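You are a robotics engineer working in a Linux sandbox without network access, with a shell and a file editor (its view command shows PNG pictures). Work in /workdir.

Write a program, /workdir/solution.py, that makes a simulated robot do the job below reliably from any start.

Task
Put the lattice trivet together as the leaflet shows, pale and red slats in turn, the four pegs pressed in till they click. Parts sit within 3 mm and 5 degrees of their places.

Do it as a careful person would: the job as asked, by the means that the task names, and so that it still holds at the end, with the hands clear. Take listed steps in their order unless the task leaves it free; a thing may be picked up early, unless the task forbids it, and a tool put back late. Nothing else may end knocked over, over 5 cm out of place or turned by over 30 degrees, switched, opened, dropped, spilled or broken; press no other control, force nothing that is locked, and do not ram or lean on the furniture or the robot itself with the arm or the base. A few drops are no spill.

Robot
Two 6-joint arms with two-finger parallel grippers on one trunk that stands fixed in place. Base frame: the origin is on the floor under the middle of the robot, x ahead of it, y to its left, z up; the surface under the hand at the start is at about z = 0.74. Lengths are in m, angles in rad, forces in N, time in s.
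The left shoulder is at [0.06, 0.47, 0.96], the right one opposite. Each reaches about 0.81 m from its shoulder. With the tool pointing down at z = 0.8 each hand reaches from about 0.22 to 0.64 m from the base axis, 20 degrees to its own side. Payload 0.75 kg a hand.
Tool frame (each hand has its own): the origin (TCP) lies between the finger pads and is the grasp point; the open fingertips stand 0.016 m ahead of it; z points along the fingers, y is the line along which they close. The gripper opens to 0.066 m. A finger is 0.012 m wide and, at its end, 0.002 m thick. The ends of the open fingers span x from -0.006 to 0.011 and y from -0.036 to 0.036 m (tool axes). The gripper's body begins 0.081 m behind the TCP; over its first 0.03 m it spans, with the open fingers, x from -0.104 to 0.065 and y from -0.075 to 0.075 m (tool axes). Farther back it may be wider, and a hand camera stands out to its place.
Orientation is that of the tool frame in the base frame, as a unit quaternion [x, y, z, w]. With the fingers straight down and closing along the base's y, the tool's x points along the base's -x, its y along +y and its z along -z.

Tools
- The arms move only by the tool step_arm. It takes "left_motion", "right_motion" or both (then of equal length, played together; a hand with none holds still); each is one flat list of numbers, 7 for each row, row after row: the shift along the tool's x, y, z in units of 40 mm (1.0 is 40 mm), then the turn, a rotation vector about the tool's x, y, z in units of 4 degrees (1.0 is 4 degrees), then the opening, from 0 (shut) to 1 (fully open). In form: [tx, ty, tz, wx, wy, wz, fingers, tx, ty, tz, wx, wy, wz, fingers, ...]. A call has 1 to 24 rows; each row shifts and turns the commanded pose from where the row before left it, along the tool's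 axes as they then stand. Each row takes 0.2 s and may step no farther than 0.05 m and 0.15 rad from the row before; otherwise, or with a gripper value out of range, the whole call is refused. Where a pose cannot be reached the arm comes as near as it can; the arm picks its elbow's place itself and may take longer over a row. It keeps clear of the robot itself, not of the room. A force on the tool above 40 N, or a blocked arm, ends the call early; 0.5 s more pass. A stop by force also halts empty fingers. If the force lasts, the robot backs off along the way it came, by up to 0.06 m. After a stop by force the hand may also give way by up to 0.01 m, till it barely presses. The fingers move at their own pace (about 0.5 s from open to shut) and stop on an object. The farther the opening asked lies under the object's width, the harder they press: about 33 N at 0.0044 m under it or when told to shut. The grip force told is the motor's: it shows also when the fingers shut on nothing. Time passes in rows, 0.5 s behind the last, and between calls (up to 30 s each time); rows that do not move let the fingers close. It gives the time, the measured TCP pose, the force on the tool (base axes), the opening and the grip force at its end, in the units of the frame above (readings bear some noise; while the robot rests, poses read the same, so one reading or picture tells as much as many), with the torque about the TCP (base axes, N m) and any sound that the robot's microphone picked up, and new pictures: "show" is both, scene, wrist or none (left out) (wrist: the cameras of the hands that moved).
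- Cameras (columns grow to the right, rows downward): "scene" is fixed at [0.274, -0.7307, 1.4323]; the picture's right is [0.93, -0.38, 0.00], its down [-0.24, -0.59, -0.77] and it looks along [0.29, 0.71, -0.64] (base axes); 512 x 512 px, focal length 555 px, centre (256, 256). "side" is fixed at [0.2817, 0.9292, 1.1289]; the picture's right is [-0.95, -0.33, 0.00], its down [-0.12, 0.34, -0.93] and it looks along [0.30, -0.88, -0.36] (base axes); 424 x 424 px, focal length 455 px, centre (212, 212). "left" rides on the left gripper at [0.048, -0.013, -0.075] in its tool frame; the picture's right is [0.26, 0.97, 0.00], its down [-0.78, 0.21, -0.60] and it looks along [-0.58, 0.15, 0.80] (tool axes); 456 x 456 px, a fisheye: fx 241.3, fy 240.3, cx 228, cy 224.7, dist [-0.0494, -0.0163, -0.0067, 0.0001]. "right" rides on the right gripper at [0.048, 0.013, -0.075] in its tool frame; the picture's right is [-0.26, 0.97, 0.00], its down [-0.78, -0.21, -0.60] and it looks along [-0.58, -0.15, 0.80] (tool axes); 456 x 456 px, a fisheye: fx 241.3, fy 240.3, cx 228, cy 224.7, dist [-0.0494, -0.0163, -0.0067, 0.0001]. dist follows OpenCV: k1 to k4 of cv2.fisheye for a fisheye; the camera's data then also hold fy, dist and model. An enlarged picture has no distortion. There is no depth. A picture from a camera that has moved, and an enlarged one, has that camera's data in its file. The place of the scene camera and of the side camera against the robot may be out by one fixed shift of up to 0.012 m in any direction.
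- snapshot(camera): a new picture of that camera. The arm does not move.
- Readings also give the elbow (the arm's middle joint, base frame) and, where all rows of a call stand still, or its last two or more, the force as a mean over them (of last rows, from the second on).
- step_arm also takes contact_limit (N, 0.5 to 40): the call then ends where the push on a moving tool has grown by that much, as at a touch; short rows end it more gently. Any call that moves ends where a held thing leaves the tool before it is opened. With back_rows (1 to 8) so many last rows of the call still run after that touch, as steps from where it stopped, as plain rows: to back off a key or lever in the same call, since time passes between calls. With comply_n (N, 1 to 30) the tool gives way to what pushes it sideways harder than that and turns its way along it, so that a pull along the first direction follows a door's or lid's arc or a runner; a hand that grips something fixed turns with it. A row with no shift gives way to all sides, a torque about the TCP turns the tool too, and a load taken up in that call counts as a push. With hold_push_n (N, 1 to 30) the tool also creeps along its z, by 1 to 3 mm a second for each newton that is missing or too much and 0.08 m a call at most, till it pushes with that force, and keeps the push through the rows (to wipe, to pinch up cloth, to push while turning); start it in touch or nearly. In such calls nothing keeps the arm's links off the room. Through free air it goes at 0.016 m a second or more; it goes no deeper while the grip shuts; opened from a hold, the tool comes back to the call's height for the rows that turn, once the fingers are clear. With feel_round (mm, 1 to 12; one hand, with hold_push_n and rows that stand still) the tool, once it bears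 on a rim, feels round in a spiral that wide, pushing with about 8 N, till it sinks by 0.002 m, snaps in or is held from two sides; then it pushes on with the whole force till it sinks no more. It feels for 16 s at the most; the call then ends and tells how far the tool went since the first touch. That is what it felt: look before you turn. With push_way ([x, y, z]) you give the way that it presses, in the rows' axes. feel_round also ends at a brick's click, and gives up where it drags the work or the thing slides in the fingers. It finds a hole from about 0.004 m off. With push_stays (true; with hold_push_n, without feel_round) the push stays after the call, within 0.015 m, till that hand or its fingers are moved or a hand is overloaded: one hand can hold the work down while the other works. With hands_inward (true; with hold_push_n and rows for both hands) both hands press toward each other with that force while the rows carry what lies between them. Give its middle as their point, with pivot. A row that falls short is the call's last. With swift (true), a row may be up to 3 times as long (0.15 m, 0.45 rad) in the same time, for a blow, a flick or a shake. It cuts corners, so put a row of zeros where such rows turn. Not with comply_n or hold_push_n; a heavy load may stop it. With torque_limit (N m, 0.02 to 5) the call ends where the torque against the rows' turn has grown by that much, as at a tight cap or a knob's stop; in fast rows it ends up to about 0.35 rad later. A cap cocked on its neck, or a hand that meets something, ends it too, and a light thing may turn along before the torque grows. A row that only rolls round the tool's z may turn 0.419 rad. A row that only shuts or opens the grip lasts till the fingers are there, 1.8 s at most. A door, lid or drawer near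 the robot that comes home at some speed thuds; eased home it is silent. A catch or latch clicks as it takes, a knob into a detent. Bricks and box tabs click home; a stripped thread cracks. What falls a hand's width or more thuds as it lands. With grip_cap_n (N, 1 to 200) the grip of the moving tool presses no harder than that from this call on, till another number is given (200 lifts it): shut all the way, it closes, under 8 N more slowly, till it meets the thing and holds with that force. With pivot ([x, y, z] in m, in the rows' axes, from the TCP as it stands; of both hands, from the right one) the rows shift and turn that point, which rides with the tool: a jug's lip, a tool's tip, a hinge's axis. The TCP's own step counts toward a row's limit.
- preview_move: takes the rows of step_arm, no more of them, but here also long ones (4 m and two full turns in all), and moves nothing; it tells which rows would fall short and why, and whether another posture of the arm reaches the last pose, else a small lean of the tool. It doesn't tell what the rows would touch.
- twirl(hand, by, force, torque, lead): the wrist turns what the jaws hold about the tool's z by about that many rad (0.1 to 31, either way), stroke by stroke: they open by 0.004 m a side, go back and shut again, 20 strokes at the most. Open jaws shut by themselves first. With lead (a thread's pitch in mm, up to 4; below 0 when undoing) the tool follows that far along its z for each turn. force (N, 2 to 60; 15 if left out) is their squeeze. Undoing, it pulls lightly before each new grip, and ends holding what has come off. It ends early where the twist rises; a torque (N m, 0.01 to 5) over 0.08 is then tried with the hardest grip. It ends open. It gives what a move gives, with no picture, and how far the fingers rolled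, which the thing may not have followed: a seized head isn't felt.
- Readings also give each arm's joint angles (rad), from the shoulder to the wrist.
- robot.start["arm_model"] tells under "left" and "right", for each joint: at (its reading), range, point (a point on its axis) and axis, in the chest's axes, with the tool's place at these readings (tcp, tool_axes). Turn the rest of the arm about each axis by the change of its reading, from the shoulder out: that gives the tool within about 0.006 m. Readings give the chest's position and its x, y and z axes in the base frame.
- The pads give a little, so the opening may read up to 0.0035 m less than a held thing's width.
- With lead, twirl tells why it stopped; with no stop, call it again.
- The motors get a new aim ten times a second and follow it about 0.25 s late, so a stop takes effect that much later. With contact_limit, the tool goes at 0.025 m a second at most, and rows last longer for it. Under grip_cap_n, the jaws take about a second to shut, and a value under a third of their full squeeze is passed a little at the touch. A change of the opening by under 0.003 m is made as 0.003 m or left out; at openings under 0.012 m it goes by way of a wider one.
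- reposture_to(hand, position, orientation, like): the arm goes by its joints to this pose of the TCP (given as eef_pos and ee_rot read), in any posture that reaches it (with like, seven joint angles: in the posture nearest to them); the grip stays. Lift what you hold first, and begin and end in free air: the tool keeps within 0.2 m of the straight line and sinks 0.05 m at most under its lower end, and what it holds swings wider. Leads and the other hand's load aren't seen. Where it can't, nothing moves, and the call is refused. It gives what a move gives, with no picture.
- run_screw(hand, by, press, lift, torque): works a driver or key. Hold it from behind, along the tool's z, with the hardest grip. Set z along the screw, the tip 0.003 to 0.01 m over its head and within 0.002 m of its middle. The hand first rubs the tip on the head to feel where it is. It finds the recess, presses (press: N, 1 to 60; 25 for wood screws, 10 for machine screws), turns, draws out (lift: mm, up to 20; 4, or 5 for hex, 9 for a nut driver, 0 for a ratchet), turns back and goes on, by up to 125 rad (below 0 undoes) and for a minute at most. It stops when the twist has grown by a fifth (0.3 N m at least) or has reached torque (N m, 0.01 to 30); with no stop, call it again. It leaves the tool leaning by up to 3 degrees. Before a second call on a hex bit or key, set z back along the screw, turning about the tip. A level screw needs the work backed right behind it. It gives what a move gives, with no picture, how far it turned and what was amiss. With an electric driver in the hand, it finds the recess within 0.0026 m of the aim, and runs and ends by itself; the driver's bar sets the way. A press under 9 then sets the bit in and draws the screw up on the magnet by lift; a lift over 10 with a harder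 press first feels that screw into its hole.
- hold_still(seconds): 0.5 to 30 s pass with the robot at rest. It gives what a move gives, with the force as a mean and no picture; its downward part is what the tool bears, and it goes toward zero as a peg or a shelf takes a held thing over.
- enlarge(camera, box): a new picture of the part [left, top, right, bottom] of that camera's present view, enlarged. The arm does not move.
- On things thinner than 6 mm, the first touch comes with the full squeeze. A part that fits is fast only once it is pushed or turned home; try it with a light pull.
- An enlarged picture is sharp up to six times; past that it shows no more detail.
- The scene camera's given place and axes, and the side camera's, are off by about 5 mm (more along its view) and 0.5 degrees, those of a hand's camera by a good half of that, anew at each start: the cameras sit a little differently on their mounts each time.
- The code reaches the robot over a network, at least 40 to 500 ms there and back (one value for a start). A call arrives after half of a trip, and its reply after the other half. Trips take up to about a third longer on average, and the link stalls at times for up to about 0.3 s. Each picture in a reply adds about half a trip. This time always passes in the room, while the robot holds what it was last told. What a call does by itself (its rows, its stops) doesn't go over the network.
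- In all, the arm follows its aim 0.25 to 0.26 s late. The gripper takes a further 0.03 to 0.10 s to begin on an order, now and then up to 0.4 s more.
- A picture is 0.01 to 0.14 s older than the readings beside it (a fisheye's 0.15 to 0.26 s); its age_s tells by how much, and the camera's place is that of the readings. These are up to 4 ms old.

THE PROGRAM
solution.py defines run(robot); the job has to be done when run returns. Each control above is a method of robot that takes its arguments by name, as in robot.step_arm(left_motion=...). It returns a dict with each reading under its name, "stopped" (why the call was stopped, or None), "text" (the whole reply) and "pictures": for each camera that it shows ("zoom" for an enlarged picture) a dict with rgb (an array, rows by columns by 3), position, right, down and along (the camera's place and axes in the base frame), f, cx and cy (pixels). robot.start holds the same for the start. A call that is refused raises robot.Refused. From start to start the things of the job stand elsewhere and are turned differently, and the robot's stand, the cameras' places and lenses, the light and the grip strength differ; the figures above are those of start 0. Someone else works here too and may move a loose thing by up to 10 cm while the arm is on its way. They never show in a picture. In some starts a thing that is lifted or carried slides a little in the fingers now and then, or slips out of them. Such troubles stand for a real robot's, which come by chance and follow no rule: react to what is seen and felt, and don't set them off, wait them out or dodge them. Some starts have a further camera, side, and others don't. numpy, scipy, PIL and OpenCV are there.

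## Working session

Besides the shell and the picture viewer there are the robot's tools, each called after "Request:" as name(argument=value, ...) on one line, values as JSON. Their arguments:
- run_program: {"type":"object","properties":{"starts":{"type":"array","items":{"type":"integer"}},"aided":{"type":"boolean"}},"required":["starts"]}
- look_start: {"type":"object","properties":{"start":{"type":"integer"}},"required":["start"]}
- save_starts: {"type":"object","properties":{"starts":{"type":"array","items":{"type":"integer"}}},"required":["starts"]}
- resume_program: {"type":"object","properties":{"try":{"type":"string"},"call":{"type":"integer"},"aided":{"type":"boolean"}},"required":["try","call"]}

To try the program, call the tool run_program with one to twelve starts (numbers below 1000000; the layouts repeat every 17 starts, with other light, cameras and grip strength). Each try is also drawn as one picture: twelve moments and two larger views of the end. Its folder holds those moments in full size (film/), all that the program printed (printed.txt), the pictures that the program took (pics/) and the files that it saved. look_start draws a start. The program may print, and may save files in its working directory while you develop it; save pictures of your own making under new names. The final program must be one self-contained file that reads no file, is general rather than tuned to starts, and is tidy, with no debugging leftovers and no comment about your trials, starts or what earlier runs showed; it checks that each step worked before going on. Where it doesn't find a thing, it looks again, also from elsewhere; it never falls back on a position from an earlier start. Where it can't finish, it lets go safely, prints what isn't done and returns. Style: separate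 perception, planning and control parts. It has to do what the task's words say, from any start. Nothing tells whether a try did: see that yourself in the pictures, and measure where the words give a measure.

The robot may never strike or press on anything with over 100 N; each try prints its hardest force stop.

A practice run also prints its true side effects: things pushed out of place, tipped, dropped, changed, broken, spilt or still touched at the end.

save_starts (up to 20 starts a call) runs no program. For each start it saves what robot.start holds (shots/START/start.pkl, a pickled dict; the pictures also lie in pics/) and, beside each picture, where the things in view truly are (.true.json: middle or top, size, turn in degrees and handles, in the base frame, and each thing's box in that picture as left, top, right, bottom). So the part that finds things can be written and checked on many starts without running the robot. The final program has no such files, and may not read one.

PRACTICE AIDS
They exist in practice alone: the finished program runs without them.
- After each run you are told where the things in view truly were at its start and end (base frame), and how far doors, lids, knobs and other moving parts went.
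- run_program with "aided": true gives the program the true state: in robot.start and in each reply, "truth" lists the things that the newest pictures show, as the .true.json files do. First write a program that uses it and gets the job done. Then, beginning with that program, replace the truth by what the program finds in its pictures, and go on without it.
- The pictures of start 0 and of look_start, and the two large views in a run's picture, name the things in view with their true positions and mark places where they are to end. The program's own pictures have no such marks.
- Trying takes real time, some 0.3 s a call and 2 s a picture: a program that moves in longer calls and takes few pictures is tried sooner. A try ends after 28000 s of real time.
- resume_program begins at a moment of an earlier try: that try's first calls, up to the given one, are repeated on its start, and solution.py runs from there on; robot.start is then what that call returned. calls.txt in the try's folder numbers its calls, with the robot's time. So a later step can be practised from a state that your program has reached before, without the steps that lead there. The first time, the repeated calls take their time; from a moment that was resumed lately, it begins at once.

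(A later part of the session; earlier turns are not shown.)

```bash
cd /workdir; ls; wc -l src/*.py dev/*.py; ls runs | tail -20
```

```text
__pycache__
build.py
dev
lay.py
pics
runs
shots
solution.py
src
start0
   127 src/p0_head.py
   330 src/p1_model.py
   319 src/p2_picture.py
    69 src/p3_calib.py
   363 src/p4_plan.py
   144 src/p5_arm.py
   114 src/p6_skills.py
    12 dev/a1.py
    19 dev/a10.py
    10 dev/a2.py
    14 dev/a3.py
    26 dev/a4.py
    47 dev/a5.py
    30 dev/a6.py
     4 dev/a7.py
    51 dev/a8.py
    27 dev/a9.py
     9 dev/b1.py
    28 dev/b2.py
    17 dev/b3.py
    13 dev/b4.py
    26 dev/b5.py
     7 dev/c1.py
    13 dev/c2.py
     5 dev/c3.py
    20 dev/c4.py
    33 dev/c5.py
    33 dev/c6.py
    30 dev/c7.py
    12 dev/c8.py
    42 dev/c9.py
    31 dev/cam0.py
    81 dev/fit0.py
    10 dev/h1.py
     8 dev/h2.py
    47 dev/harness.py
    25 dev/kin.py
    22 dev/kin0.py
     8 dev/lay2.py
    86 dev/lib.py
     4 dev/m1.py
    16 dev/m10.py
    14 dev/m2.py
     6 dev/m3.py
     6 dev/m4.py
    13 dev/m5.py
     6 dev/m6.py
    18 dev/m7.py
    13 dev/m8.py
    11 dev/m9.py
     8 dev/mont.py
    56 dev/r1.py
    50 dev/r2.py
    27 dev/r3.py
    39 dev/r4.py
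    14 dev/r5.py
    33 dev/setup.py
    10 dev/t1.py
    12 dev/t2.py
    13 dev/t3.py
    25 dev/t4.py
    11 dev/t5.py
    13 dev/t6.py
    22 dev/truth.py
     3 dev/v1.py
    37 dev/x0.py
  2792 total
011_start9
012_start1
013_start1
014_start1
015_start1
016_start1
017_start1
018_start1
019_start1
020_start1
021_start1
022_start1
023_start1
023_start4
023_start9
024_start4
024_start9
025_start1
026_start9
027_start1
```

```bash
cd /workdir; cat src/p0_head.py src/p1_model.py
```

```text
"""Puts the lattice trivet together with two arms and their hand cameras.

The file has five parts: models (geometry, shapes, kinematics), perception,
planning, control, and the job that ties them together.
"""
import functools
import itertools

import cv2
import numpy as np
from scipy.optimize import least_squares
from scipy.spatial.transform import Rotation

MM = 0.001
DEG = np.pi / 180
X, Y, Z = np.eye(3)


class Trouble(Exception):
    """A step did not work out."""


# =============================================================================
# Models: geometry
# =============================================================================

def turn(vector):
    """Rotation matrices of rotation vectors."""
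    vector = np.array(vector, float)
    return Rotation.from_rotvec(vector.reshape(-1, 3)).as_matrix().reshape(vector.shape + (3,))


def rotvec(rotation):
    """Rotation vectors of rotation matrices or poses."""
    matrix = np.array(rotation[..., :3, :3])
    return Rotation.from_matrix(matrix.reshape(-1, 3, 3)).as_rotvec().reshape(matrix.shape[:-1])


def pose(rotation=np.eye(3), position=(0, 0, 0)):
    """Homogeneous matrices from rotations and positions."""
    rotation, position = np.asarray(rotation), np.asarray(position)
    out = np.zeros(np.broadcast_shapes(rotation.shape[:-2], position.shape[:-1]) + (4, 4))
    out[..., :3, :3], out[..., :3, 3], out[..., 3, 3] = rotation, position, 1
    return out


def shift(vector):
    return pose(position=vector)


def spin(axis, angle):
    return pose(turn(np.multiply.outer(angle, axis)))


def nudge(twist):
    """The pose of a six-vector: a rotation vector, then a shift."""
    return pose(turn(twist[..., :3]), twist[..., 3:])


def twist_of(step):
    return np.concatenate([rotvec(step), step[..., :3, 3]], -1)


def flat_pose(x, y, z, yaw):
    return pose(turn(np.multiply.outer(yaw, Z)), np.stack(np.broadcast_arrays(x, y, z), -1))


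def yaw_of(where):
    return np.arctan2(where[..., 1, 0], where[..., 0, 0])


def inverse(where):
    back = np.swapaxes(where[..., :3, :3], -1, -2)
    return pose(back, -(back @ where[..., :3, 3:])[..., 0])


def apply(where, points):
    return points @ np.swapaxes(where[..., :3, :3], -1, -2) + where[..., None, :3, 3]


def between(start, end, share):
    """Poses on the straight way from one pose to another."""
    share = np.asarray(share)[..., None]
    rotation = start[:3, :3] @ turn(share * rotvec(inverse(start) @ end))
    return pose(rotation, start[:3, 3] + share * (end[:3, 3] - start[:3, 3]))


def norm(vectors):
    return np.linalg.norm(vectors, axis=-1)


def unit(vectors):
    return vectors / np.maximum(norm(vectors), 1e-12)[..., None]


def wrap(angle, period=2 * np.pi):
    return (angle + period / 2) % period - period / 2


def combinations(*values):
    """Every combination of the given values, as one array for each of them."""
    return [grid.ravel() for grid in np.meshgrid(*values, indexing="ij")]


def box_points(box, spacing):
    """Points spread over the faces of a box, given by two opposite corners."""
    low, high = np.asarray(box, float)
    axes = [np.linspace(a, b, int(np.ceil((b - a) / spacing)) + 1) for a, b in zip(low, high)]
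    points = np.stack(combinations(*axes), 1)
    return points[((points == low) | (points == high)).any(1)]


def box_distance(points, box):
    """Distance of points from a box, negative inside."""
    excess = np.maximum(box[0] - points, points - box[1])
    return norm(np.maximum(excess, 0)) + np.minimum(excess.max(-1), 0)


def first_hit(eye, points, boxes):
    """Where the rays from eye through points first meet boxes; 1 is at the point."""
    ray = points - eye
    ray = np.where(np.abs(ray) < 1e-9, 1e-9, ray)[:, None]
    a, b = (boxes[:, 0] - eye) / ray, (boxes[:, 1] - eye) / ray
    near, far = np.minimum(a, b).max(-1), np.maximum(a, b).min(-1)
    return np.where((near < far) & (far > 0), near, np.inf).min(1)


# =============================================================================
# Models: the parts of the trivet
# =============================================================================

TABLE = 0.74
BOARD_THICKNESS = 0.010
FRAME_HEIGHT = 0.025
POCKET_DEPTH = 0.020
RUNNER_ROWS = np.array([-45, 0, 45]) * MM
SLAT_ROWS = np.array([-86, -43, 0, 43, 86]) * MM
HOLE_X, HOLE_Y = 0.130, 0.068
NOTCH_WIDTH = 0.013
CHAMFER = 0.0015


def line_edge(start, end, face, other_face, convex=True):
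    """Samples of an edge: point, tangent, its faces' normals, convexity, length."""
    start, end = np.asarray(start, float), np.asarray(end, float)
    length = norm(end - start)
    count = max(3, int(length / 0.005))
    points = start + np.outer((np.arange(count) + 0.8) / (count + 0.6), end - start)
    rest = np.r_[unit(end - start), face, other_face, convex, length / count]
    return np.c_[points, np.tile(rest, (count, 1))]


def round_edge(centre, radius, face, outward=1):
    """Samples of a cylinder's rim, or with outward -1 of a hole's."""
    angles = np.arange(16) * np.pi / 8
    spokes = np.c_[np.cos(angles), np.sin(angles), 0 * angles]
    return np.c_[centre + radius * spokes, np.cross(Z, spokes), np.tile(face, (16, 1)),
                 outward * spokes, np.ones(16), np.full(16, radius * np.pi / 8)]


def prism_edges(outline, axis, depth, pocket=False):
    """Edges of a prism that reaches from its anticlockwise outline against axis."""
    ahead = np.roll(outline, -1, 0)
    normals = unit(np.cross(ahead - outline, axis)) * (-1 if pocket else 1)
    drop, edges = -depth * axis, []
    for i, (a, b) in enumerate(zip(outline, ahead)):
        if norm(b - a) > 2 * CHAMFER:
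            edges.append(line_edge(a, b, axis, normals[i]))
            edges.append(line_edge(a + drop, b + drop, axis if pocket else -axis, normals[i], not pocket))
        edges.append(line_edge(a, a + drop, normals[i - 1], normals[i], normals[i - 1] @ (b - a) < 0))
    return edges


def rectangle(half_x, half_y, z):
    return np.array([[-half_x, -half_y, z], [half_x, -half_y, z], [half_x, half_y, z], [-half_x, half_y, z]])


class Shape:
    """A part's solid as boxes and its edges as samples, z up as in the finished trivet."""

    def __init__(self, name, material, boxes, edges=(np.zeros((0, 14)),)):
        self.name, self.material = name, material
        self.boxes = np.sort(np.array(boxes, float), axis=1)
        self.bounds = np.array([self.boxes[:, 0].min(0), self.boxes[:, 1].max(0)])
        self.size = self.bounds[1] - self.bounds[0]
        self.edges = np.vstack(edges)
        self.symmetries = spin(Z, np.array([0, np.pi]))

    def points(self):
        return np.vstack([box_points(box, 0.013) for box in self.boxes])

    def edges_from(self, eye):
        """The edge samples for an eye at this place in the shape's frame."""
        return self.edges

    def covers(self, eye, points):
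        """Whether the rays from eye through points meet the shape's material."""
        return np.isfinite(first_hit(eye, points, self.boxes))


class NotchedBar(Shape):
    """A runner (notches up, way 1) or a slat (notches down, way -1)."""

    def __init__(self, name, material, length, height, rows, depth, way):
        half, top, side, c = length / 2, height / 2, 0.006, CHAMFER
        ends = np.r_[half, np.add.outer(rows[::-1], [NOTCH_WIDTH / 2, -NOTCH_WIDTH / 2]).ravel(), -half]
        profile = [(-half, -top), (half, -top)]
        boxes = [[[-half, -side, -top * way], [half, side, (top - depth) * way]]]
        for a, b in ends.reshape(-1, 2):
            profile += [(a, top - depth)] * bool(a < half)
            profile += [(a, top - c), (a - c, top), (b + c, top), (b, top - c)]
            profile += [(b, top - depth)] * bool(b > -half)
            boxes.append([[a, -side, -top * way], [b, side, top * way]])
        outline = np.array([(x, -side * way, z * way) for x, z in profile])
        super().__init__(name, material, boxes, prism_edges(outline, -Y * way, 2 * side))
        self.teeth = ends.reshape(-1, 2).mean(1)


class EndBar(Shape):
    def __init__(self):
        edges = prism_edges(rectangle(0.085, 0.014, 0.006), Z, 0.012)
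        for x, way in itertools.product((-HOLE_Y, HOLE_Y), (-1, 1)):
            edges.append(round_edge([x, 0, 0.006 * way], 0.0047, Z * way, 0))
        super().__init__("end bar", "dark", [[[-0.085, -0.014, -0.006], [0.085, 0.014, 0.006]]], edges)
        self.symmetries = np.vstack([self.symmetries, self.symmetries @ spin(X, np.pi)])
        self.teeth = np.linspace(-0.072, 0.072, 7)


class Peg(Shape):
    """A peg with its origin in the middle of its head and its shaft along -z."""

    CYLINDERS = ((0.009, -0.006, 0.006), (0.004, -0.031, -0.006))

    def __init__(self):
        boxes = [[[-r, -r, low], [r, r, high]] for r, low, high in self.CYLINDERS]
        edges = [round_edge([0, 0, 0.006], 0.0087, Z), round_edge([0, 0, -0.006], 0.009, -Z),
                 round_edge([0, 0, -0.031], 0.0028, -Z)]
        super().__init__("peg", "brass", boxes, edges)
        self.boxes = self.boxes * [0.8, 0.8, 1]
        self.points = self.edges[:, :3]
        self.symmetries = spin(Z, np.arange(24) * 15 * DEG)

    def edges_from(self, eye):
        edges, towards = [self.edges], unit(eye * [1, 1, 0])
        for (radius, low, high), way in itertools.product(self.CYLINDERS, (-1, 1)):
            side = radius * way * np.cross(Z, towards)
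            for a, b in ((low + MM, (low + high) / 2), ((low + high) / 2, high - MM)):
                edges.append(line_edge(side + a * Z, side + b * Z, towards, -towards))
        return np.vstack(edges)

    def covers(self, eye, points):
        ray, hit = points - eye, np.zeros(len(points), bool)
        nearest = -(ray[:, :2] @ eye[:2]) / np.maximum((ray[:, :2] ** 2).sum(1), 1e-12)
        for radius, low, high in self.CYLINDERS:
            ends = (np.array([[low], [high]]) - eye[2]) / np.where(ray[:, 2] == 0, 1e-9, ray[:, 2])
            share = np.clip(nearest, ends.min(0), ends.max(0))
            hit |= norm(eye[:2] + share[:, None] * ray[:, :2]) < radius
        return hit


class Frame(Shape):
    """The frame with its origin in the middle of its top; its material is the grey floor."""

    OUTER, INNER, SLOT_END, SLOT_HALF = (0.145, 0.085), (0.115, 0.075), 0.1367, 0.0066

    def __init__(self):
        (ox, oy), (ix, iy), end, low = self.OUTER, self.INNER, self.SLOT_END, -FRAME_HEIGHT
        steps = np.r_[-iy, np.add.outer(RUNNER_ROWS, [-self.SLOT_HALF, self.SLOT_HALF]).ravel(), iy]
        side = [(end if i % 2 else ix, y, 0) for i in range(7) for y in steps[i:i + 2]]
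        pocket = np.vstack([side, np.multiply(side, [-1, -1, 0])])
        edges = prism_edges(rectangle(ox, oy, 0), Z, FRAME_HEIGHT) + prism_edges(pocket, Z, POCKET_DEPTH, True)
        edges = [edge[edge[:, 2] > low + MM] for edge in edges]
        boxes = [[[-ox, -oy, low], [ox, oy, -POCKET_DEPTH]]]
        for way in (-1, 1):
            boxes += [[[-ox, way * iy, low], [ox, way * oy, 0]], [[way * end, -oy, low], [way * ox, oy, 0]]]
            boxes += [[[way * ix, a, low], [way * ox, b, 0]] for a, b in steps.reshape(-1, 2)]
            edges += [round_edge([way * HOLE_X, y, 0], 0.0044, Z, 0) for y in (-HOLE_Y, HOLE_Y)]
        super().__init__("frame", "grey", boxes, edges)

    def covers(self, eye, points):
        floor = first_hit(eye, points, self.boxes[:1])
        return floor < first_hit(eye, points, self.boxes[1:] + np.array([[-1e-5], [1e-5]]))


FRAME = Frame()
RUNNER = NotchedBar("runner", "dark", 0.272, 0.020, SLAT_ROWS, 0.010, 1)
PALE_SLAT = NotchedBar("pale slat", "pale", 0.146, 0.026, RUNNER_ROWS, 0.007, -1)
RED_SLAT = NotchedBar("red slat", "red", 0.146, 0.026, RUNNER_ROWS, 0.007, -1)
END_BAR = EndBar()
PEG = Peg()

# The leaflet's steps in order: a shape and its place in the frame's frame.
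STEPS = (
    [(RUNNER, flat_pose(0, y, -0.010, 0)) for y in RUNNER_ROWS]
    + [(PALE_SLAT, flat_pose(x, 0, -0.004, np.pi / 2)) for x in SLAT_ROWS[::2]]
    + [(RED_SLAT, flat_pose(x, 0, -0.004, np.pi / 2)) for x in SLAT_ROWS[1::2]]
    + [(END_BAR, flat_pose(x, 0, 0.006, np.pi / 2)) for x in (-HOLE_X, HOLE_X)]
    + [(PEG, flat_pose(x, y, 0.018, 0)) for x in (-HOLE_X, HOLE_X) for y in (-HOLE_Y, HOLE_Y)]
)


class Thing:
    """A shape at a pose, and how well the pictures bear that out."""

    evidence = match = seen = 0.0

    def __init__(self, shape, where, score=1.0):
        self.shape, self.pose, self.score = shape, where, score

    @property
    def position(self):
        return self.pose[:3, 3]

    @property
    def points(self):
        return apply(self.pose, self.shape.points)

    @property
    def extent(self):
        """Opposite corners of the level box around it."""
        corners = apply(self.pose, np.stack(combinations(*self.shape.bounds.T), 1))
        return np.array([corners.min(0), corners.max(0)])


def block(name, where, size):
    """A plain box that stands on the plane of where."""
    x, y, z = size
    shape = Shape(name, "wood", [[[-x / 2, -y / 2, 0], [x / 2, y / 2, z]]], prism_edges(rectangle(x / 2, y / 2, z), Z, z))
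    return Thing(shape, where)


class Scene:
    """What is known of the table; the fitted parts are kept by step, in the frame's frame."""

    def __init__(self):
        self.table = self.frame = None
        self.fixtures, self.loose, self.fitted = [], [], {}

    def things(self, without=None, fitted=True):
        things = self.fixtures + self.loose + [self.frame] * bool(self.frame)
        things += [Thing(part.shape, self.frame.pose @ part.pose) for part in self.fitted.values() if fitted]
        return [thing for thing in things if thing is not without]


# =============================================================================
# Models: the arms
# =============================================================================

UPPER_ARM = np.array([0.05955, 0, 0.3])
FOREARM = 0.3
HAND = 0.1997
JOINT_LOW = np.array([-1.6, -1.6, 0.15, -2.2, 0.12, -2.85])
JOINT_HIGH = np.array([1.6, 1.18, 2.9, 2.2, 2.1, 2.85])
FULL_OPENING = 0.066
FINGERTIP = np.array([0.0025, 0, 0.016])
FINGERTIP_HALF_WIDTH = 0.005

# Cross sections of a finger: z, least and greatest x, inner and outer y from its pad.
FINGER = np.array([[16, -2.4, 7.4, 0, 2.6], [-20, -16, 14, 3, 18.5], [-32, -22, 16, 4.5, 22],
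                   [-40, -26, 25, 5, 24], [-48, -28, 27, 5.5, 25], [-75, -21, 20, 6.5, 25]]) * MM


def finger_corners(gap, heights):
    """Corners of both fingers' cross sections, by finger, height and corner."""
    z, low, high, inner, outer = [np.interp(-heights, -FINGER[:, 0], column) for column in FINGER.T]
    corners = np.array([[x, gap / 2 + y, z] for x in (low, high) for y in (inner, outer)]).transpose(2, 0, 1)
    return np.array([corners, corners * [1, -1, 1]])


class Hand(Shape):
    """The gripper at a gap, in the tool frame, with the room that its points should keep."""

    BODY = np.array([[[-22, -75, -100], [22, 75, -70]], [[-35, -30, -200], [35, 30, -90]],
                     [[38, -24, -86], [61, 24, -66]], [[-108, -23, -136], [-66, 23, -95]]]) * MM

    def __init__(self, gap):
        corners = finger_corners(gap, np.array([16, 12, 8, 3, -3, -11, -20, -32, -42, -55, -70]) * MM)
        slices = np.concatenate([corners[:, :-1], corners[:, 1:]], 2).reshape(-1, 8, 3)
        super().__init__("hand", "dark", np.vstack([np.stack([slices.min(1), slices.max(1)], 1), self.BODY]))
        middles = (corners[:, :, :2] + corners[:, :, 2:]) / 2
        self.points = np.vstack([corners.reshape(-1, 3), middles.reshape(-1, 3)]
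                                + [box_points(box, 0.03) for box in self.BODY])
        self.margins = 0.04 * norm(self.points * [1, 0.5, 1] - FINGERTIP)


class Fingertips(Shape):
    """The outlines of both fingertips at a gap, about the place of the camera that sees them."""

    RIDGES = np.array([[[7.4, 2.6, 16], [12.4, 14.1, -10]], [[7.4, -0.3, 16], [-2.3, -0.3, 16]],
                       [[-2.3, -0.3, 16], [-11.5, 2.1, -10]]]) * MM

    def __init__(self, gap, camera):
        ridges = [(ridge + Y * gap / 2) * [1, way, 1] - camera for way in (1, -1) for ridge in self.RIDGES]
        edges = [line_edge(*np.linspace(a, b, 3)[i:i + 2], X, -X) for a, b in ridges for i in (0, 1)]
        super().__init__("fingertips", "dark", [[[0, 0, -1], [MM, MM, -0.9]]], edges)
        self.corners = [np.vstack(ridges[:3]), np.vstack(ridges[3:])]

    def covers(self, eye, points):
        def flat(places):
            return np.float32((places - eye)[:, :2] / (places - eye)[:, 2:])
        hulls = [cv2.convexHull(flat(corners)) for corners in self.corners]
        return np.array([any(cv2.pointPolygonTest(hull, spot.tolist(), False) > 0 for hull in hulls)
                         for spot in flat(points)])


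class Kinematics:
    """Joint readings and tool poses of one arm, with corrections of its joints, base and hand."""

    def __init__(self, side, corrections=np.zeros(18)):
        self.sign = -1 if side == "left" else 1
        self.shoulder = np.array([0.06, -0.47 * self.sign, 0.96])
        self.offsets = corrections[:6]
        self.base = shift(self.shoulder) @ nudge(corrections[6:12])
        self.hand = shift(HAND * Z) @ nudge(corrections[12:])

    def links(self, joints):
        """Poses of the elbow, the wrist and the tool."""
        q = np.moveaxis(joints + self.offsets, -1, 0)
        elbow = self.base @ spin(Z, self.sign * q[0]) @ spin(Y, q[1]) @ shift(UPPER_ARM)
        wrist = elbow @ spin(Y, q[2]) @ shift(FOREARM * Z)
        return elbow, wrist, wrist @ spin(Z, self.sign * q[3]) @ spin(Y, q[4]) @ spin(Z, self.sign * q[5]) @ self.hand

    def tool(self, joints):
        return self.links(joints)[2]

    def joints(self, tool):
        wrist = inverse(self.base) @ tool @ inverse(self.hand)
        x, y, z = np.moveaxis(wrist[..., :3, 3], -1, 0)
        upper, skew = norm(UPPER_ARM), np.arctan2(UPPER_ARM[0], UPPER_ARM[2])
        bend = np.arccos(np.clip((x * x + y * y + z * z - upper ** 2 - FOREARM ** 2) / (2 * upper * FOREARM), -1, 1))
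        waist = np.arctan2(y, x)
        shoulder = (np.arctan2(np.hypot(x, y), z) - skew
                    - np.arctan2(FOREARM * np.sin(bend), upper + FOREARM * np.cos(bend)))
        rest = inverse(spin(Z, waist) @ spin(Y, shoulder + bend + skew)) @ wrist
        return np.stack([self.sign * waist, shoulder, bend + skew,
                         self.sign * np.arctan2(rest[..., 1, 2], rest[..., 0, 2]),
                         np.arccos(np.clip(rest[..., 2, 2], -1, 1)),
                         self.sign * np.arctan2(rest[..., 2, 1], -rest[..., 2, 0])], -1) - self.offsets

    def stretch(self, tool):
        """Distance from the shoulder to the wrist."""
        return norm((tool @ inverse(self.hand))[..., :3, 3] - self.base[:3, 3])

    def reaches(self, tool, limit):
        """Whether tool poses lie within this stretch and the joints' ranges."""
        near = self.stretch(tool) < limit
        joints = self.joints(tool[near])
        near[near] = ((joints > JOINT_LOW) & (joints < JOINT_HIGH)).all(-1)
        return near

    def shoulder_load(self, joints):
        """Torque of the arm's weight at the shoulder."""
        elbow, wrist, tool = [norm(link[..., :2, 3] - self.shoulder[:2]) for link in self.links(joints)]
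        return 8.8 * elbow + 7.0 * wrist + 3.8 * tool
```

```bash
cd /workdir; cat src/p2_picture.py src/p3_calib.py
```

```text
# =============================================================================
# Perception: pictures
# =============================================================================

def camera_pose(data):
    axes = np.array([data["right"], data["down"], data["along"]]).T
    return pose(Rotation.from_matrix(axes).as_matrix(), data["position"])


class Lens:
    """Maps between points in a camera's frame and its pixels."""

    def __init__(self, data):
        self.size = data["rgb"].shape[0]
        self.focal = np.array([data["f"], data.get("fy", data["f"])])
        self.centre = np.array([data["cx"], data["cy"]])
        self.distortion = np.r_[1, data["dist"]] if data.get("model") == "fisheye" else None

    def project(self, points):
        if self.distortion is None:
            scale = 1 / np.maximum(points[..., 2], 1e-4)
        else:
            radius = norm(points[..., :2]) + 1e-12
            angle = np.minimum(np.arctan2(radius, points[..., 2]), 1.3)
            scale = angle * np.polyval(self.distortion[::-1], angle ** 2) / radius
        return points[..., :2] * scale[..., None] * self.focal + self.centre

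    def open_pixels(self, mount, gap, margin):
        """The pixels that show more than the fingers and the rim of the lens."""
        mask = np.zeros((self.size, self.size), np.uint8)
        if self.distortion is None:
            mask[:] = 1
        else:
            cv2.circle(mask, tuple(int(c) for c in self.centre), int(0.97 * self.focal[0]), 1, -1)
            mask[int(self.centre[1] + 0.7 * self.focal[1]):] = 0
        heights = np.sort(np.r_[FINGER[:, 0], -0.005, -0.06])
        corners = apply(inverse(mount), finger_corners(gap, heights).reshape(-1, 3)).reshape(2, -1, 4, 3)
        for finger in corners:
            for a, b in zip(finger, finger[1:]):
                ends = np.vstack([a, b])
                pixels = self.project((ends[:, None] + ends[None]).reshape(-1, 3) / 2)
                cv2.fillConvexPoly(mask, cv2.convexHull(np.clip(pixels, -5000, 5000).astype(np.int32)), 0)
        mask[[0, -1]] = mask[:, [0, -1]] = 0
        return cv2.distanceTransform(mask, cv2.DIST_L2, 3) > margin


def sample(image, pixels, interpolation=cv2.INTER_LINEAR):
    """An image's values at pixel positions; zero outside of it."""
    pixels = np.asarray(pixels - 0.5, np.float32)
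    return cv2.remap(image, pixels if pixels.ndim == 3 else pixels[None], None, interpolation).reshape(
        pixels.shape[:-1] + image.shape[2:])


# How much a pixel looks like each material, as weights of its log red, green and blue.
CUES = {
    "grey": (-1.0, 0.0, 1.0),
    "dark": (0.8, -1.9, 0.75),
    "red": (1.0, -1.6, 0.5),
    "pale": (-1.5, 1.0, 1.1),
    "brass": (0.3, 0.7, -1.3),
}


class Picture:
    """A hand camera's picture. Its pose follows the arm's latest calibration."""

    def __init__(self, arm, data, calibrated=True):
        self.arm, self.joints, self.lens = arm, arm.joints, Lens(data)
        self.data, self.rgb = data, data["rgb"]
        self.light = cv2.GaussianBlur((self.rgb.astype(np.float32) / 255) ** 2.2, (0, 0), 0.7)
        self.log = np.log(cv2.GaussianBlur(self.rgb.astype(np.float32), (0, 0), 0.7) + 12)
        margin = self.lens.focal[0] * (0.017 if calibrated else 0.06)
        self.usable = self.lens.open_pixels(arm.mount, arm.gap, margin).astype(np.uint8)
        self.cues = {material: self.log @ np.float32(weights) for material, weights in CUES.items()}

    @property
    def pose(self):
        return self.arm.kinematics.tool(self.joints) @ self.arm.mount

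    def edginess(self):
        """How strong an edge runs near each pixel, for eight directions of its normal."""
        down, right = np.gradient(self.log, axis=(0, 1))
        maps = []
        for angle in np.arange(8) * np.pi / 8:
            slope = norm(right * np.float32(np.cos(angle)) + down * np.float32(np.sin(angle))) * self.usable
            slope = cv2.dilate(slope / (slope + 0.08), np.ones((3, 3)))
            maps.append(cv2.GaussianBlur(slope, (0, 0), 1) - 0.5 * cv2.GaussianBlur(slope, (0, 0), 6))
        return np.array(maps)

    def pixels(self, points):
        return self.lens.project(apply(inverse(self.pose), points))

    def shows(self, points):
        return sample(self.usable, self.pixels(points), cv2.INTER_NEAREST) > 0


# =============================================================================
# Perception: fitting a shape's edges
# =============================================================================

class EdgeSamples:
    """The edges of a shape that a picture should show, and where it does show them."""

    def __init__(self, picture, shape, where, around):
        self.picture, self.material = picture, shape.material
        self.to_camera = inverse(picture.pose) @ where
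        eye = inverse(self.to_camera)[:3, 3]
        edges = shape.edges_from(eye)
        facing = [((eye - edges[:, :3]) * edges[:, i:i + 3]).sum(1) >= 0 for i in (6, 9)]
        edges = edges[np.where(edges[:, 12] > 0, facing[0] | facing[1], facing[0] & facing[1])]
        edges = edges[first_hit(eye, edges[:, :3], shape.boxes + np.array([[3e-4], [-3e-4]])) > 1]
        self.whole_length = edges[:, 13].sum()
        seen = picture.shows(apply(where, edges[:, :3])) if len(edges) else np.zeros(0, bool)
        for other in around:
            to_other = inverse(other.pose) @ where
            grown = other.shape.boxes + np.array([[-4e-4], [4e-4]])
            seen &= first_hit(apply(to_other, eye[None])[0], apply(to_other, edges[:, :3]), grown) > 1
        self.points, tangents, self.lengths = edges[seen, :3], edges[seen, 3:6], edges[seen, 13]
        across = np.cross(tangents, unit(eye - self.points))
        self.lengths = self.lengths * norm(across)
        across = unit(across)
        self.pixels = self.project(self.points)
        along = unit(self.project(self.points + 1e-4 * tangents) - self.pixels)
        moved = (self.project(self.points + 1e-4 * across) - self.pixels) / 1e-4
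        normals = moved - along * (moved * along).sum(1)[:, None]
        self.normals, self.scales = unit(normals), norm(normals)
        self.jacobian = np.c_[np.cross(self.points, across), across] * self.scales[:, None]
        sides = [shape.covers(eye, self.points + way * 8e-4 * across) for way in (1, -1)]
        self.polarity = sides[0].astype(int) - sides[1]

    def project(self, points):
        return self.picture.lens.project(apply(self.to_camera, points))

    def search(self, width, by_material):
        """Offset and strength of the picture's edge near each sample."""
        step = max(0.5, width / 5)
        offsets = np.arange(-int(3 * width / step) - 3, int(3 * width / step) + 4) * step
        lines = self.pixels[:, None] + offsets[None, :, None] * self.normals[:, None]
        if by_material:
            slope = np.gradient(sample(self.picture.cues[self.material], lines), axis=1)
            slope = np.maximum(slope * self.polarity[:, None], 0)
        else:
            light = sample(self.picture.light, lines)
            slope = 0.4 * norm(np.gradient(light, axis=1) / (light.mean(1, keepdims=True) + 0.01))
        slope = slope / step * sample(self.picture.usable, lines, cv2.INTER_NEAREST)
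        weights = (slope * np.exp(-0.25 * (offsets / width) ** 2)) ** 4
        return (weights @ offsets) / (weights.sum(1) + 1e-30), weights.max(1) ** 0.25

    def contrast(self):
        """How much more the shape's side of each sample looks like its material."""
        steps = np.array([-2.2, 2.2])[None, :, None] * self.normals[:, None]
        cue = sample(self.picture.cues[self.material], self.pixels[:, None] + steps)
        return (cue[:, 1] - cue[:, 0]) * self.polarity

    def purity(self):
        """How well the hue on the shape's side of each sample agrees with that of the others."""
        colours = sample(self.picture.log, self.pixels + 2.5 * self.polarity[:, None] * self.normals)
        hues = colours - colours.mean(1, keepdims=True)
        return 1 / (1 + (norm(hues - np.median(hues, 0)) / 0.11) ** 4) if self.material == "pale" else np.ones(len(hues))

    def directions(self):
        """Which of eight directions each sample's normal has, and weights that favour the rare ones."""
        directions = np.round(np.arctan2(*self.normals.T[::-1]) * 8 / np.pi).astype(int) % 8
        return directions, np.bincount(directions)[directions] ** -0.5


def likely_poses(picture, guess, poses, count, around=()):
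    """Those of many poses near a guess whose edges agree best with a picture, and differ."""
    edges = EdgeSamples(picture, guess.shape, guess.pose, around)
    some = np.s_[::1 + len(edges.points) // 200]
    pixels = picture.lens.project(apply(inverse(picture.pose) @ poses, edges.points[some]))
    columns, rows = np.moveaxis(np.clip(pixels, 0, picture.lens.size - 1).astype(int), -1, 0)
    directions, weights = [values[some] for values in edges.directions()]
    scores, chosen = picture.edginess[directions, rows, columns] @ weights, []
    while len(chosen) < count and len(weights):
        best = np.argmax(scores)
        chosen.append(poses[best])
        scores[norm(pixels - pixels[best]).max(1) < 5] = -np.inf
    return chosen


def widths_from(pixels):
    """Ever narrower search widths for a first guess that may be this far off."""
    return list(np.geomspace(max(pixels, 2), 1.7, int(4 * np.log(max(pixels, 2) / 1.7)) + 2)) + [1.4, 1.2, 1.2]


def fit_edges(pictures, guess, pixels, spread, around=(), axes=np.eye(3), by_material=True):
    """Fits a thing to pictures; spread is the guess's doubt in turn and shift along axes."""
    shape, where = guess.shape, guess.pose
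    into_axes = np.kron(np.eye(2), axes.T @ where[:3, :3]) / np.asarray(spread)[:, None]
    prior = into_axes.T @ into_axes
    for width in widths_from(pixels):
        information, pull = prior.copy(), prior @ twist_of(inverse(where) @ guess.pose)
        found = []
        for picture in pictures:
            edges = EdgeSamples(picture, shape, where, around)
            if len(edges.points) > 5:
                offsets, strengths = edges.search(width, by_material and width > 1.5)
                found.append((edges, offsets, np.minimum(strengths / 0.05, 1)))
        if not found:
            return Thing(shape, guess.pose, 0)
        jacobian = np.vstack([edges.jacobian for edges, _, _ in found])
        offsets, strengths = [np.concatenate([item[i] for item in found]) for i in (1, 2)]
        step = np.zeros(6)
        for robustness in (1.5, 0.6, 0.35):
            misses = offsets - jacobian @ step
            weighted = jacobian.T * strengths / (1 + (misses / (robustness * width)) ** 2) / (0.8 * width) ** 2
            step = np.linalg.solve(information + weighted @ jacobian, pull + weighted @ offsets)
        where = where @ nudge(step)
    matches = strengths * np.exp(-(misses / 0.8) ** 2)
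    lengths = np.concatenate([edges.lengths for edges, _, _ in found])
    outline = np.concatenate([edges.polarity != 0 for edges, _, _ in found]) * lengths
    contrast = np.concatenate([np.clip(edges.contrast() / 0.12, 0, 1) for edges, _, _ in found])
    thing = Thing(shape, where, outline @ (np.sqrt(matches) * contrast) / (outline.sum() + 1e-9))
    thing.evidence = lengths @ (matches - 0.35)
    weights = np.concatenate([edges.directions()[1] for edges, _, _ in found])
    thing.match = weights @ (matches * np.concatenate([edges.purity() for edges, _, _ in found])) / weights.sum()
    thing.seen = max(edges.lengths.sum() / edges.whole_length for edges, _, _ in found)
    thing.information = weighted @ jacobian
    return thing


# =============================================================================
# Perception: finding things on the table
# =============================================================================

MAP_CORNER, MAP_CELL, MAP_SHAPE = np.array([0.10, -0.70]), 0.002, (400, 700)


def map_points(height):
    rows, columns = np.indices(MAP_SHAPE) * MAP_CELL
    return np.dstack([rows + MAP_CORNER[0], columns + MAP_CORNER[1], np.full(MAP_SHAPE, height)])


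def from_above(picture, image, height):
    """An image of a picture laid onto a level plane, and where it holds there."""
    points = map_points(height)
    pixels = picture.pixels(points)
    steep = unit(picture.pose[:3, 3] - points)[..., 2] > 0.55
    return sample(image, pixels), sample(picture.usable, pixels, cv2.INTER_NEAREST) * steep.astype(np.float32)


def stencil(half_sizes, yaw, reach):
    """A turned rectangle on the map's grid."""
    rows, columns = (np.indices((2 * reach + 1,) * 2) - reach) * MAP_CELL
    local = np.dstack([rows, columns]) @ turn(yaw * Z)[:2, :2]
    return np.clip((half_sizes - np.abs(local)) / MAP_CELL + 0.5, 0, 1).prod(-1).astype(np.float32)


def peaks(scores, least, count, apart):
    """The cells of the best scores that lie apart from each other."""
    best = (scores > least) & (scores == cv2.dilate(scores, np.ones((2 * int(apart / MAP_CELL) + 1,) * 2)))
    return sorted(map(tuple, np.argwhere(best)), key=lambda cell: -scores[cell])[:count]


def find_rectangles(cue, holds, half_sizes, border, least, count, apart):
    """Places (x, y, yaw) where a rectangle on the map stands out from its border."""
    half_sizes = np.asarray(half_sizes)
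    reach = int(norm(half_sizes + border) / MAP_CELL) + 1
    rows, columns = np.nonzero(holds)
    if not len(rows):
        return []
    window = np.s_[rows.min():rows.max() + 1, columns.min():columns.max() + 1]
    layers = np.dstack([cue * holds, holds])[window]
    yaws = np.linspace(0, np.pi, int(np.pi * half_sizes[0] / min(border, half_sizes[1]) / 1.2) + 1, endpoint=False)
    scores = []
    for yaw in yaws:
        inner = stencil(half_sizes, yaw, reach)
        means, shares = [], 1
        for kernel in (inner, stencil(half_sizes + border, yaw, reach) - inner):
            total = cv2.filter2D(layers, -1, kernel / kernel.sum(), borderType=cv2.BORDER_CONSTANT)
            means.append(total[..., 0] / np.maximum(total[..., 1], 0.05))
            shares = np.minimum(shares, total[..., 1])
        scores.append((means[0] - means[1]) * np.clip(1.4 * shares - 0.3, 0, 1))
    corner = MAP_CORNER + np.array([rows.min(), columns.min()]) * MAP_CELL
    return [(*(corner + np.array(cell) * MAP_CELL), yaws[np.argmax([score[cell] for score in scores])])
            for cell in peaks(np.max(scores, 0), least, count, apart)]


def find_frame(picture, contents=()):
    """The frame as one picture shows it, or None; contents are the parts in its own frame."""
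    cue, holds = from_above(picture, picture.cues["grey"], TABLE + 0.012)
    found = []
    for x, y, yaw in find_rectangles(cue, holds, FRAME.INNER, 0.016, 0.05, 3, 0.04):
        frame = Thing(FRAME, flat_pose(x, y, TABLE + FRAME_HEIGHT, yaw))
        for pixels in (14, 4):
            frame = fit_frame([picture], frame.pose, pixels, contents)
        found.append(frame)
    return max((frame for frame in found if is_sure(frame)), key=lambda frame: frame.evidence, default=None)


def fit_frame(pictures, where, pixels, contents=(), around=(), spread=(0.06,) * 3 + (0.02,) * 3):
    around = [Thing(part.shape, where @ part.pose) for part in contents] + list(around)
    return fit_edges(pictures, Thing(FRAME, where), pixels, spread, around)


def is_sure(thing):
    return thing.score > 0.6 and thing.seen > 0.3


def fit_resting(pictures, guess, pixels, around):
    """Fits a thing that is taken to rest as the guess does."""
    tilt = 0.04 if guess.shape is PEG else 0.01
    return fit_edges(pictures, guess, pixels, (tilt, tilt, 0.15, 0.015, 0.015, 0.0015), around)


def fit_held(picture, guess):
    """Fits a thing that lies flat between the pads of the picture's hand, and may have slid."""
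    tool, grid = picture.arm.tool, np.arange(-5, 6) * 0.0016
    x, z, pitch = combinations(grid, grid[1:-1], np.arange(-14, 15) * (0.06 if guess.shape is PEG else 0.016))
    pad = tool @ shift(FINGERTIP - 0.006 * Z)
    poses = pad @ flat_pose(x, 0, z, 0) @ spin(Y, pitch) @ inverse(pad) @ guess.pose
    spread = (0.015, 0.1, 0.015, 0.004, 0.0005, 0.003)
    fits = [fit_edges([picture], Thing(guess.shape, where), 2.5, spread, (), tool[:3, :3], False)
            for where in [guess.pose] + likely_poses(picture, guess, poses, 4)]
    return max(fits, key=lambda fit: fit.match)


# =============================================================================
# Perception: calibrating the arms
# =============================================================================

def locate_camera(arm, pictures):
    """The camera's pose in the tool frame, from the open fingertips in its pictures."""
    blend = Picture(arm, dict(pictures[0].data, rgb=np.median([picture.rgb for picture in pictures], 0)))
    blend.usable[:] = 1
    camera = arm.mount[:3, 3]
    guess = Thing(Fingertips(arm.gap, camera), arm.tool @ shift(camera))
    tips = fit_edges([blend], guess, 9, (0.004,) * 6)
    return shift(camera) @ inverse(tips.pose) @ blend.pose if tips.score > 0.6 else arm.mount


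class Sighting:
    """The frame as one picture showed it, while it stood at its stay'th place."""

    JOINT_DOUBT = 0.001

    def __init__(self, picture, frame, stay):
        self.arm, self.joints, self.stay = picture.arm, picture.joints, stay
        self.in_camera = inverse(picture.pose) @ frame.pose
        tools = self.arm.kinematics.tool(self.joints + self.JOINT_DOUBT * np.eye(6))
        swings = twist_of(inverse(frame.pose) @ tools @ self.arm.mount @ self.in_camera)
        covariance = 2 * np.linalg.inv(frame.information + np.eye(6)) + swings.T @ swings + 2e-8 * np.eye(6)
        self.weight = np.linalg.cholesky(np.linalg.inv(covariance)).T

    @property
    def pose(self):
        return self.arm.kinematics.tool(self.joints) @ self.arm.mount @ self.in_camera


def calibrate(arms, sightings):
    """Corrects the arms' kinematics; gives the frame's places and each sighting's misfit."""
    doubt = np.array([15, 8, 8, 50, 30, 30, 4, 5, 4, 4, 2, 1.5, 4, 4, 4, 1, 1, 1.5]) * 1e-3
    stays = sorted({sighting.stay for sighting in sightings})
    stay_of = np.array([stays.index(sighting.stay) for sighting in sightings])
    arm_of = np.array([arms.index(sighting.arm) for sighting in sightings])
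    joints, in_camera, weights = [np.array([getattr(sighting, name) for sighting in sightings])
                                  for name in ("joints", "in_camera", "weight")]

    def unpack(values):
        models = [Kinematics(arm.side, part * doubt) for arm, part in zip(arms, values[:36].reshape(2, 18))]
        x, y, yaw = values[36:].reshape(-1, 3).T
        return models, flat_pose(x, y, TABLE + FRAME_HEIGHT, yaw)

    def misfits(values):
        models, places = unpack(values)
        cameras = np.zeros((len(sightings), 4, 4))
        for i, arm in enumerate(arms):
            cameras[arm_of == i] = models[i].tool(joints[arm_of == i]) @ arm.mount
        return (weights @ twist_of(inverse(places[stay_of]) @ cameras @ in_camera)[..., None])[..., 0]

    def residuals(values, trust):
        return np.r_[(misfits(values) * trust[:, None]).ravel(), values[:36]]

    lasts = {sighting.stay: sighting.pose for sighting in sightings}
    values = np.r_[np.zeros(36), np.ravel([[*lasts[stay][:2, 3], yaw_of(lasts[stay])] for stay in stays])]
    trust = np.ones(len(sightings))
    for limit in (30, 10, 5, 4):
        values = least_squares(residuals, values, args=(trust,), loss="soft_l1", f_scale=2, x_scale="jac",
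                               max_nfev=8).x
        trust = 1 / (1 + (norm(misfits(values)) / limit) ** 4)
    models, places = unpack(values)
    for arm, model in zip(arms, models):
        arm.kinematics = model
    return dict(zip(stays, places)), norm(misfits(values))
```

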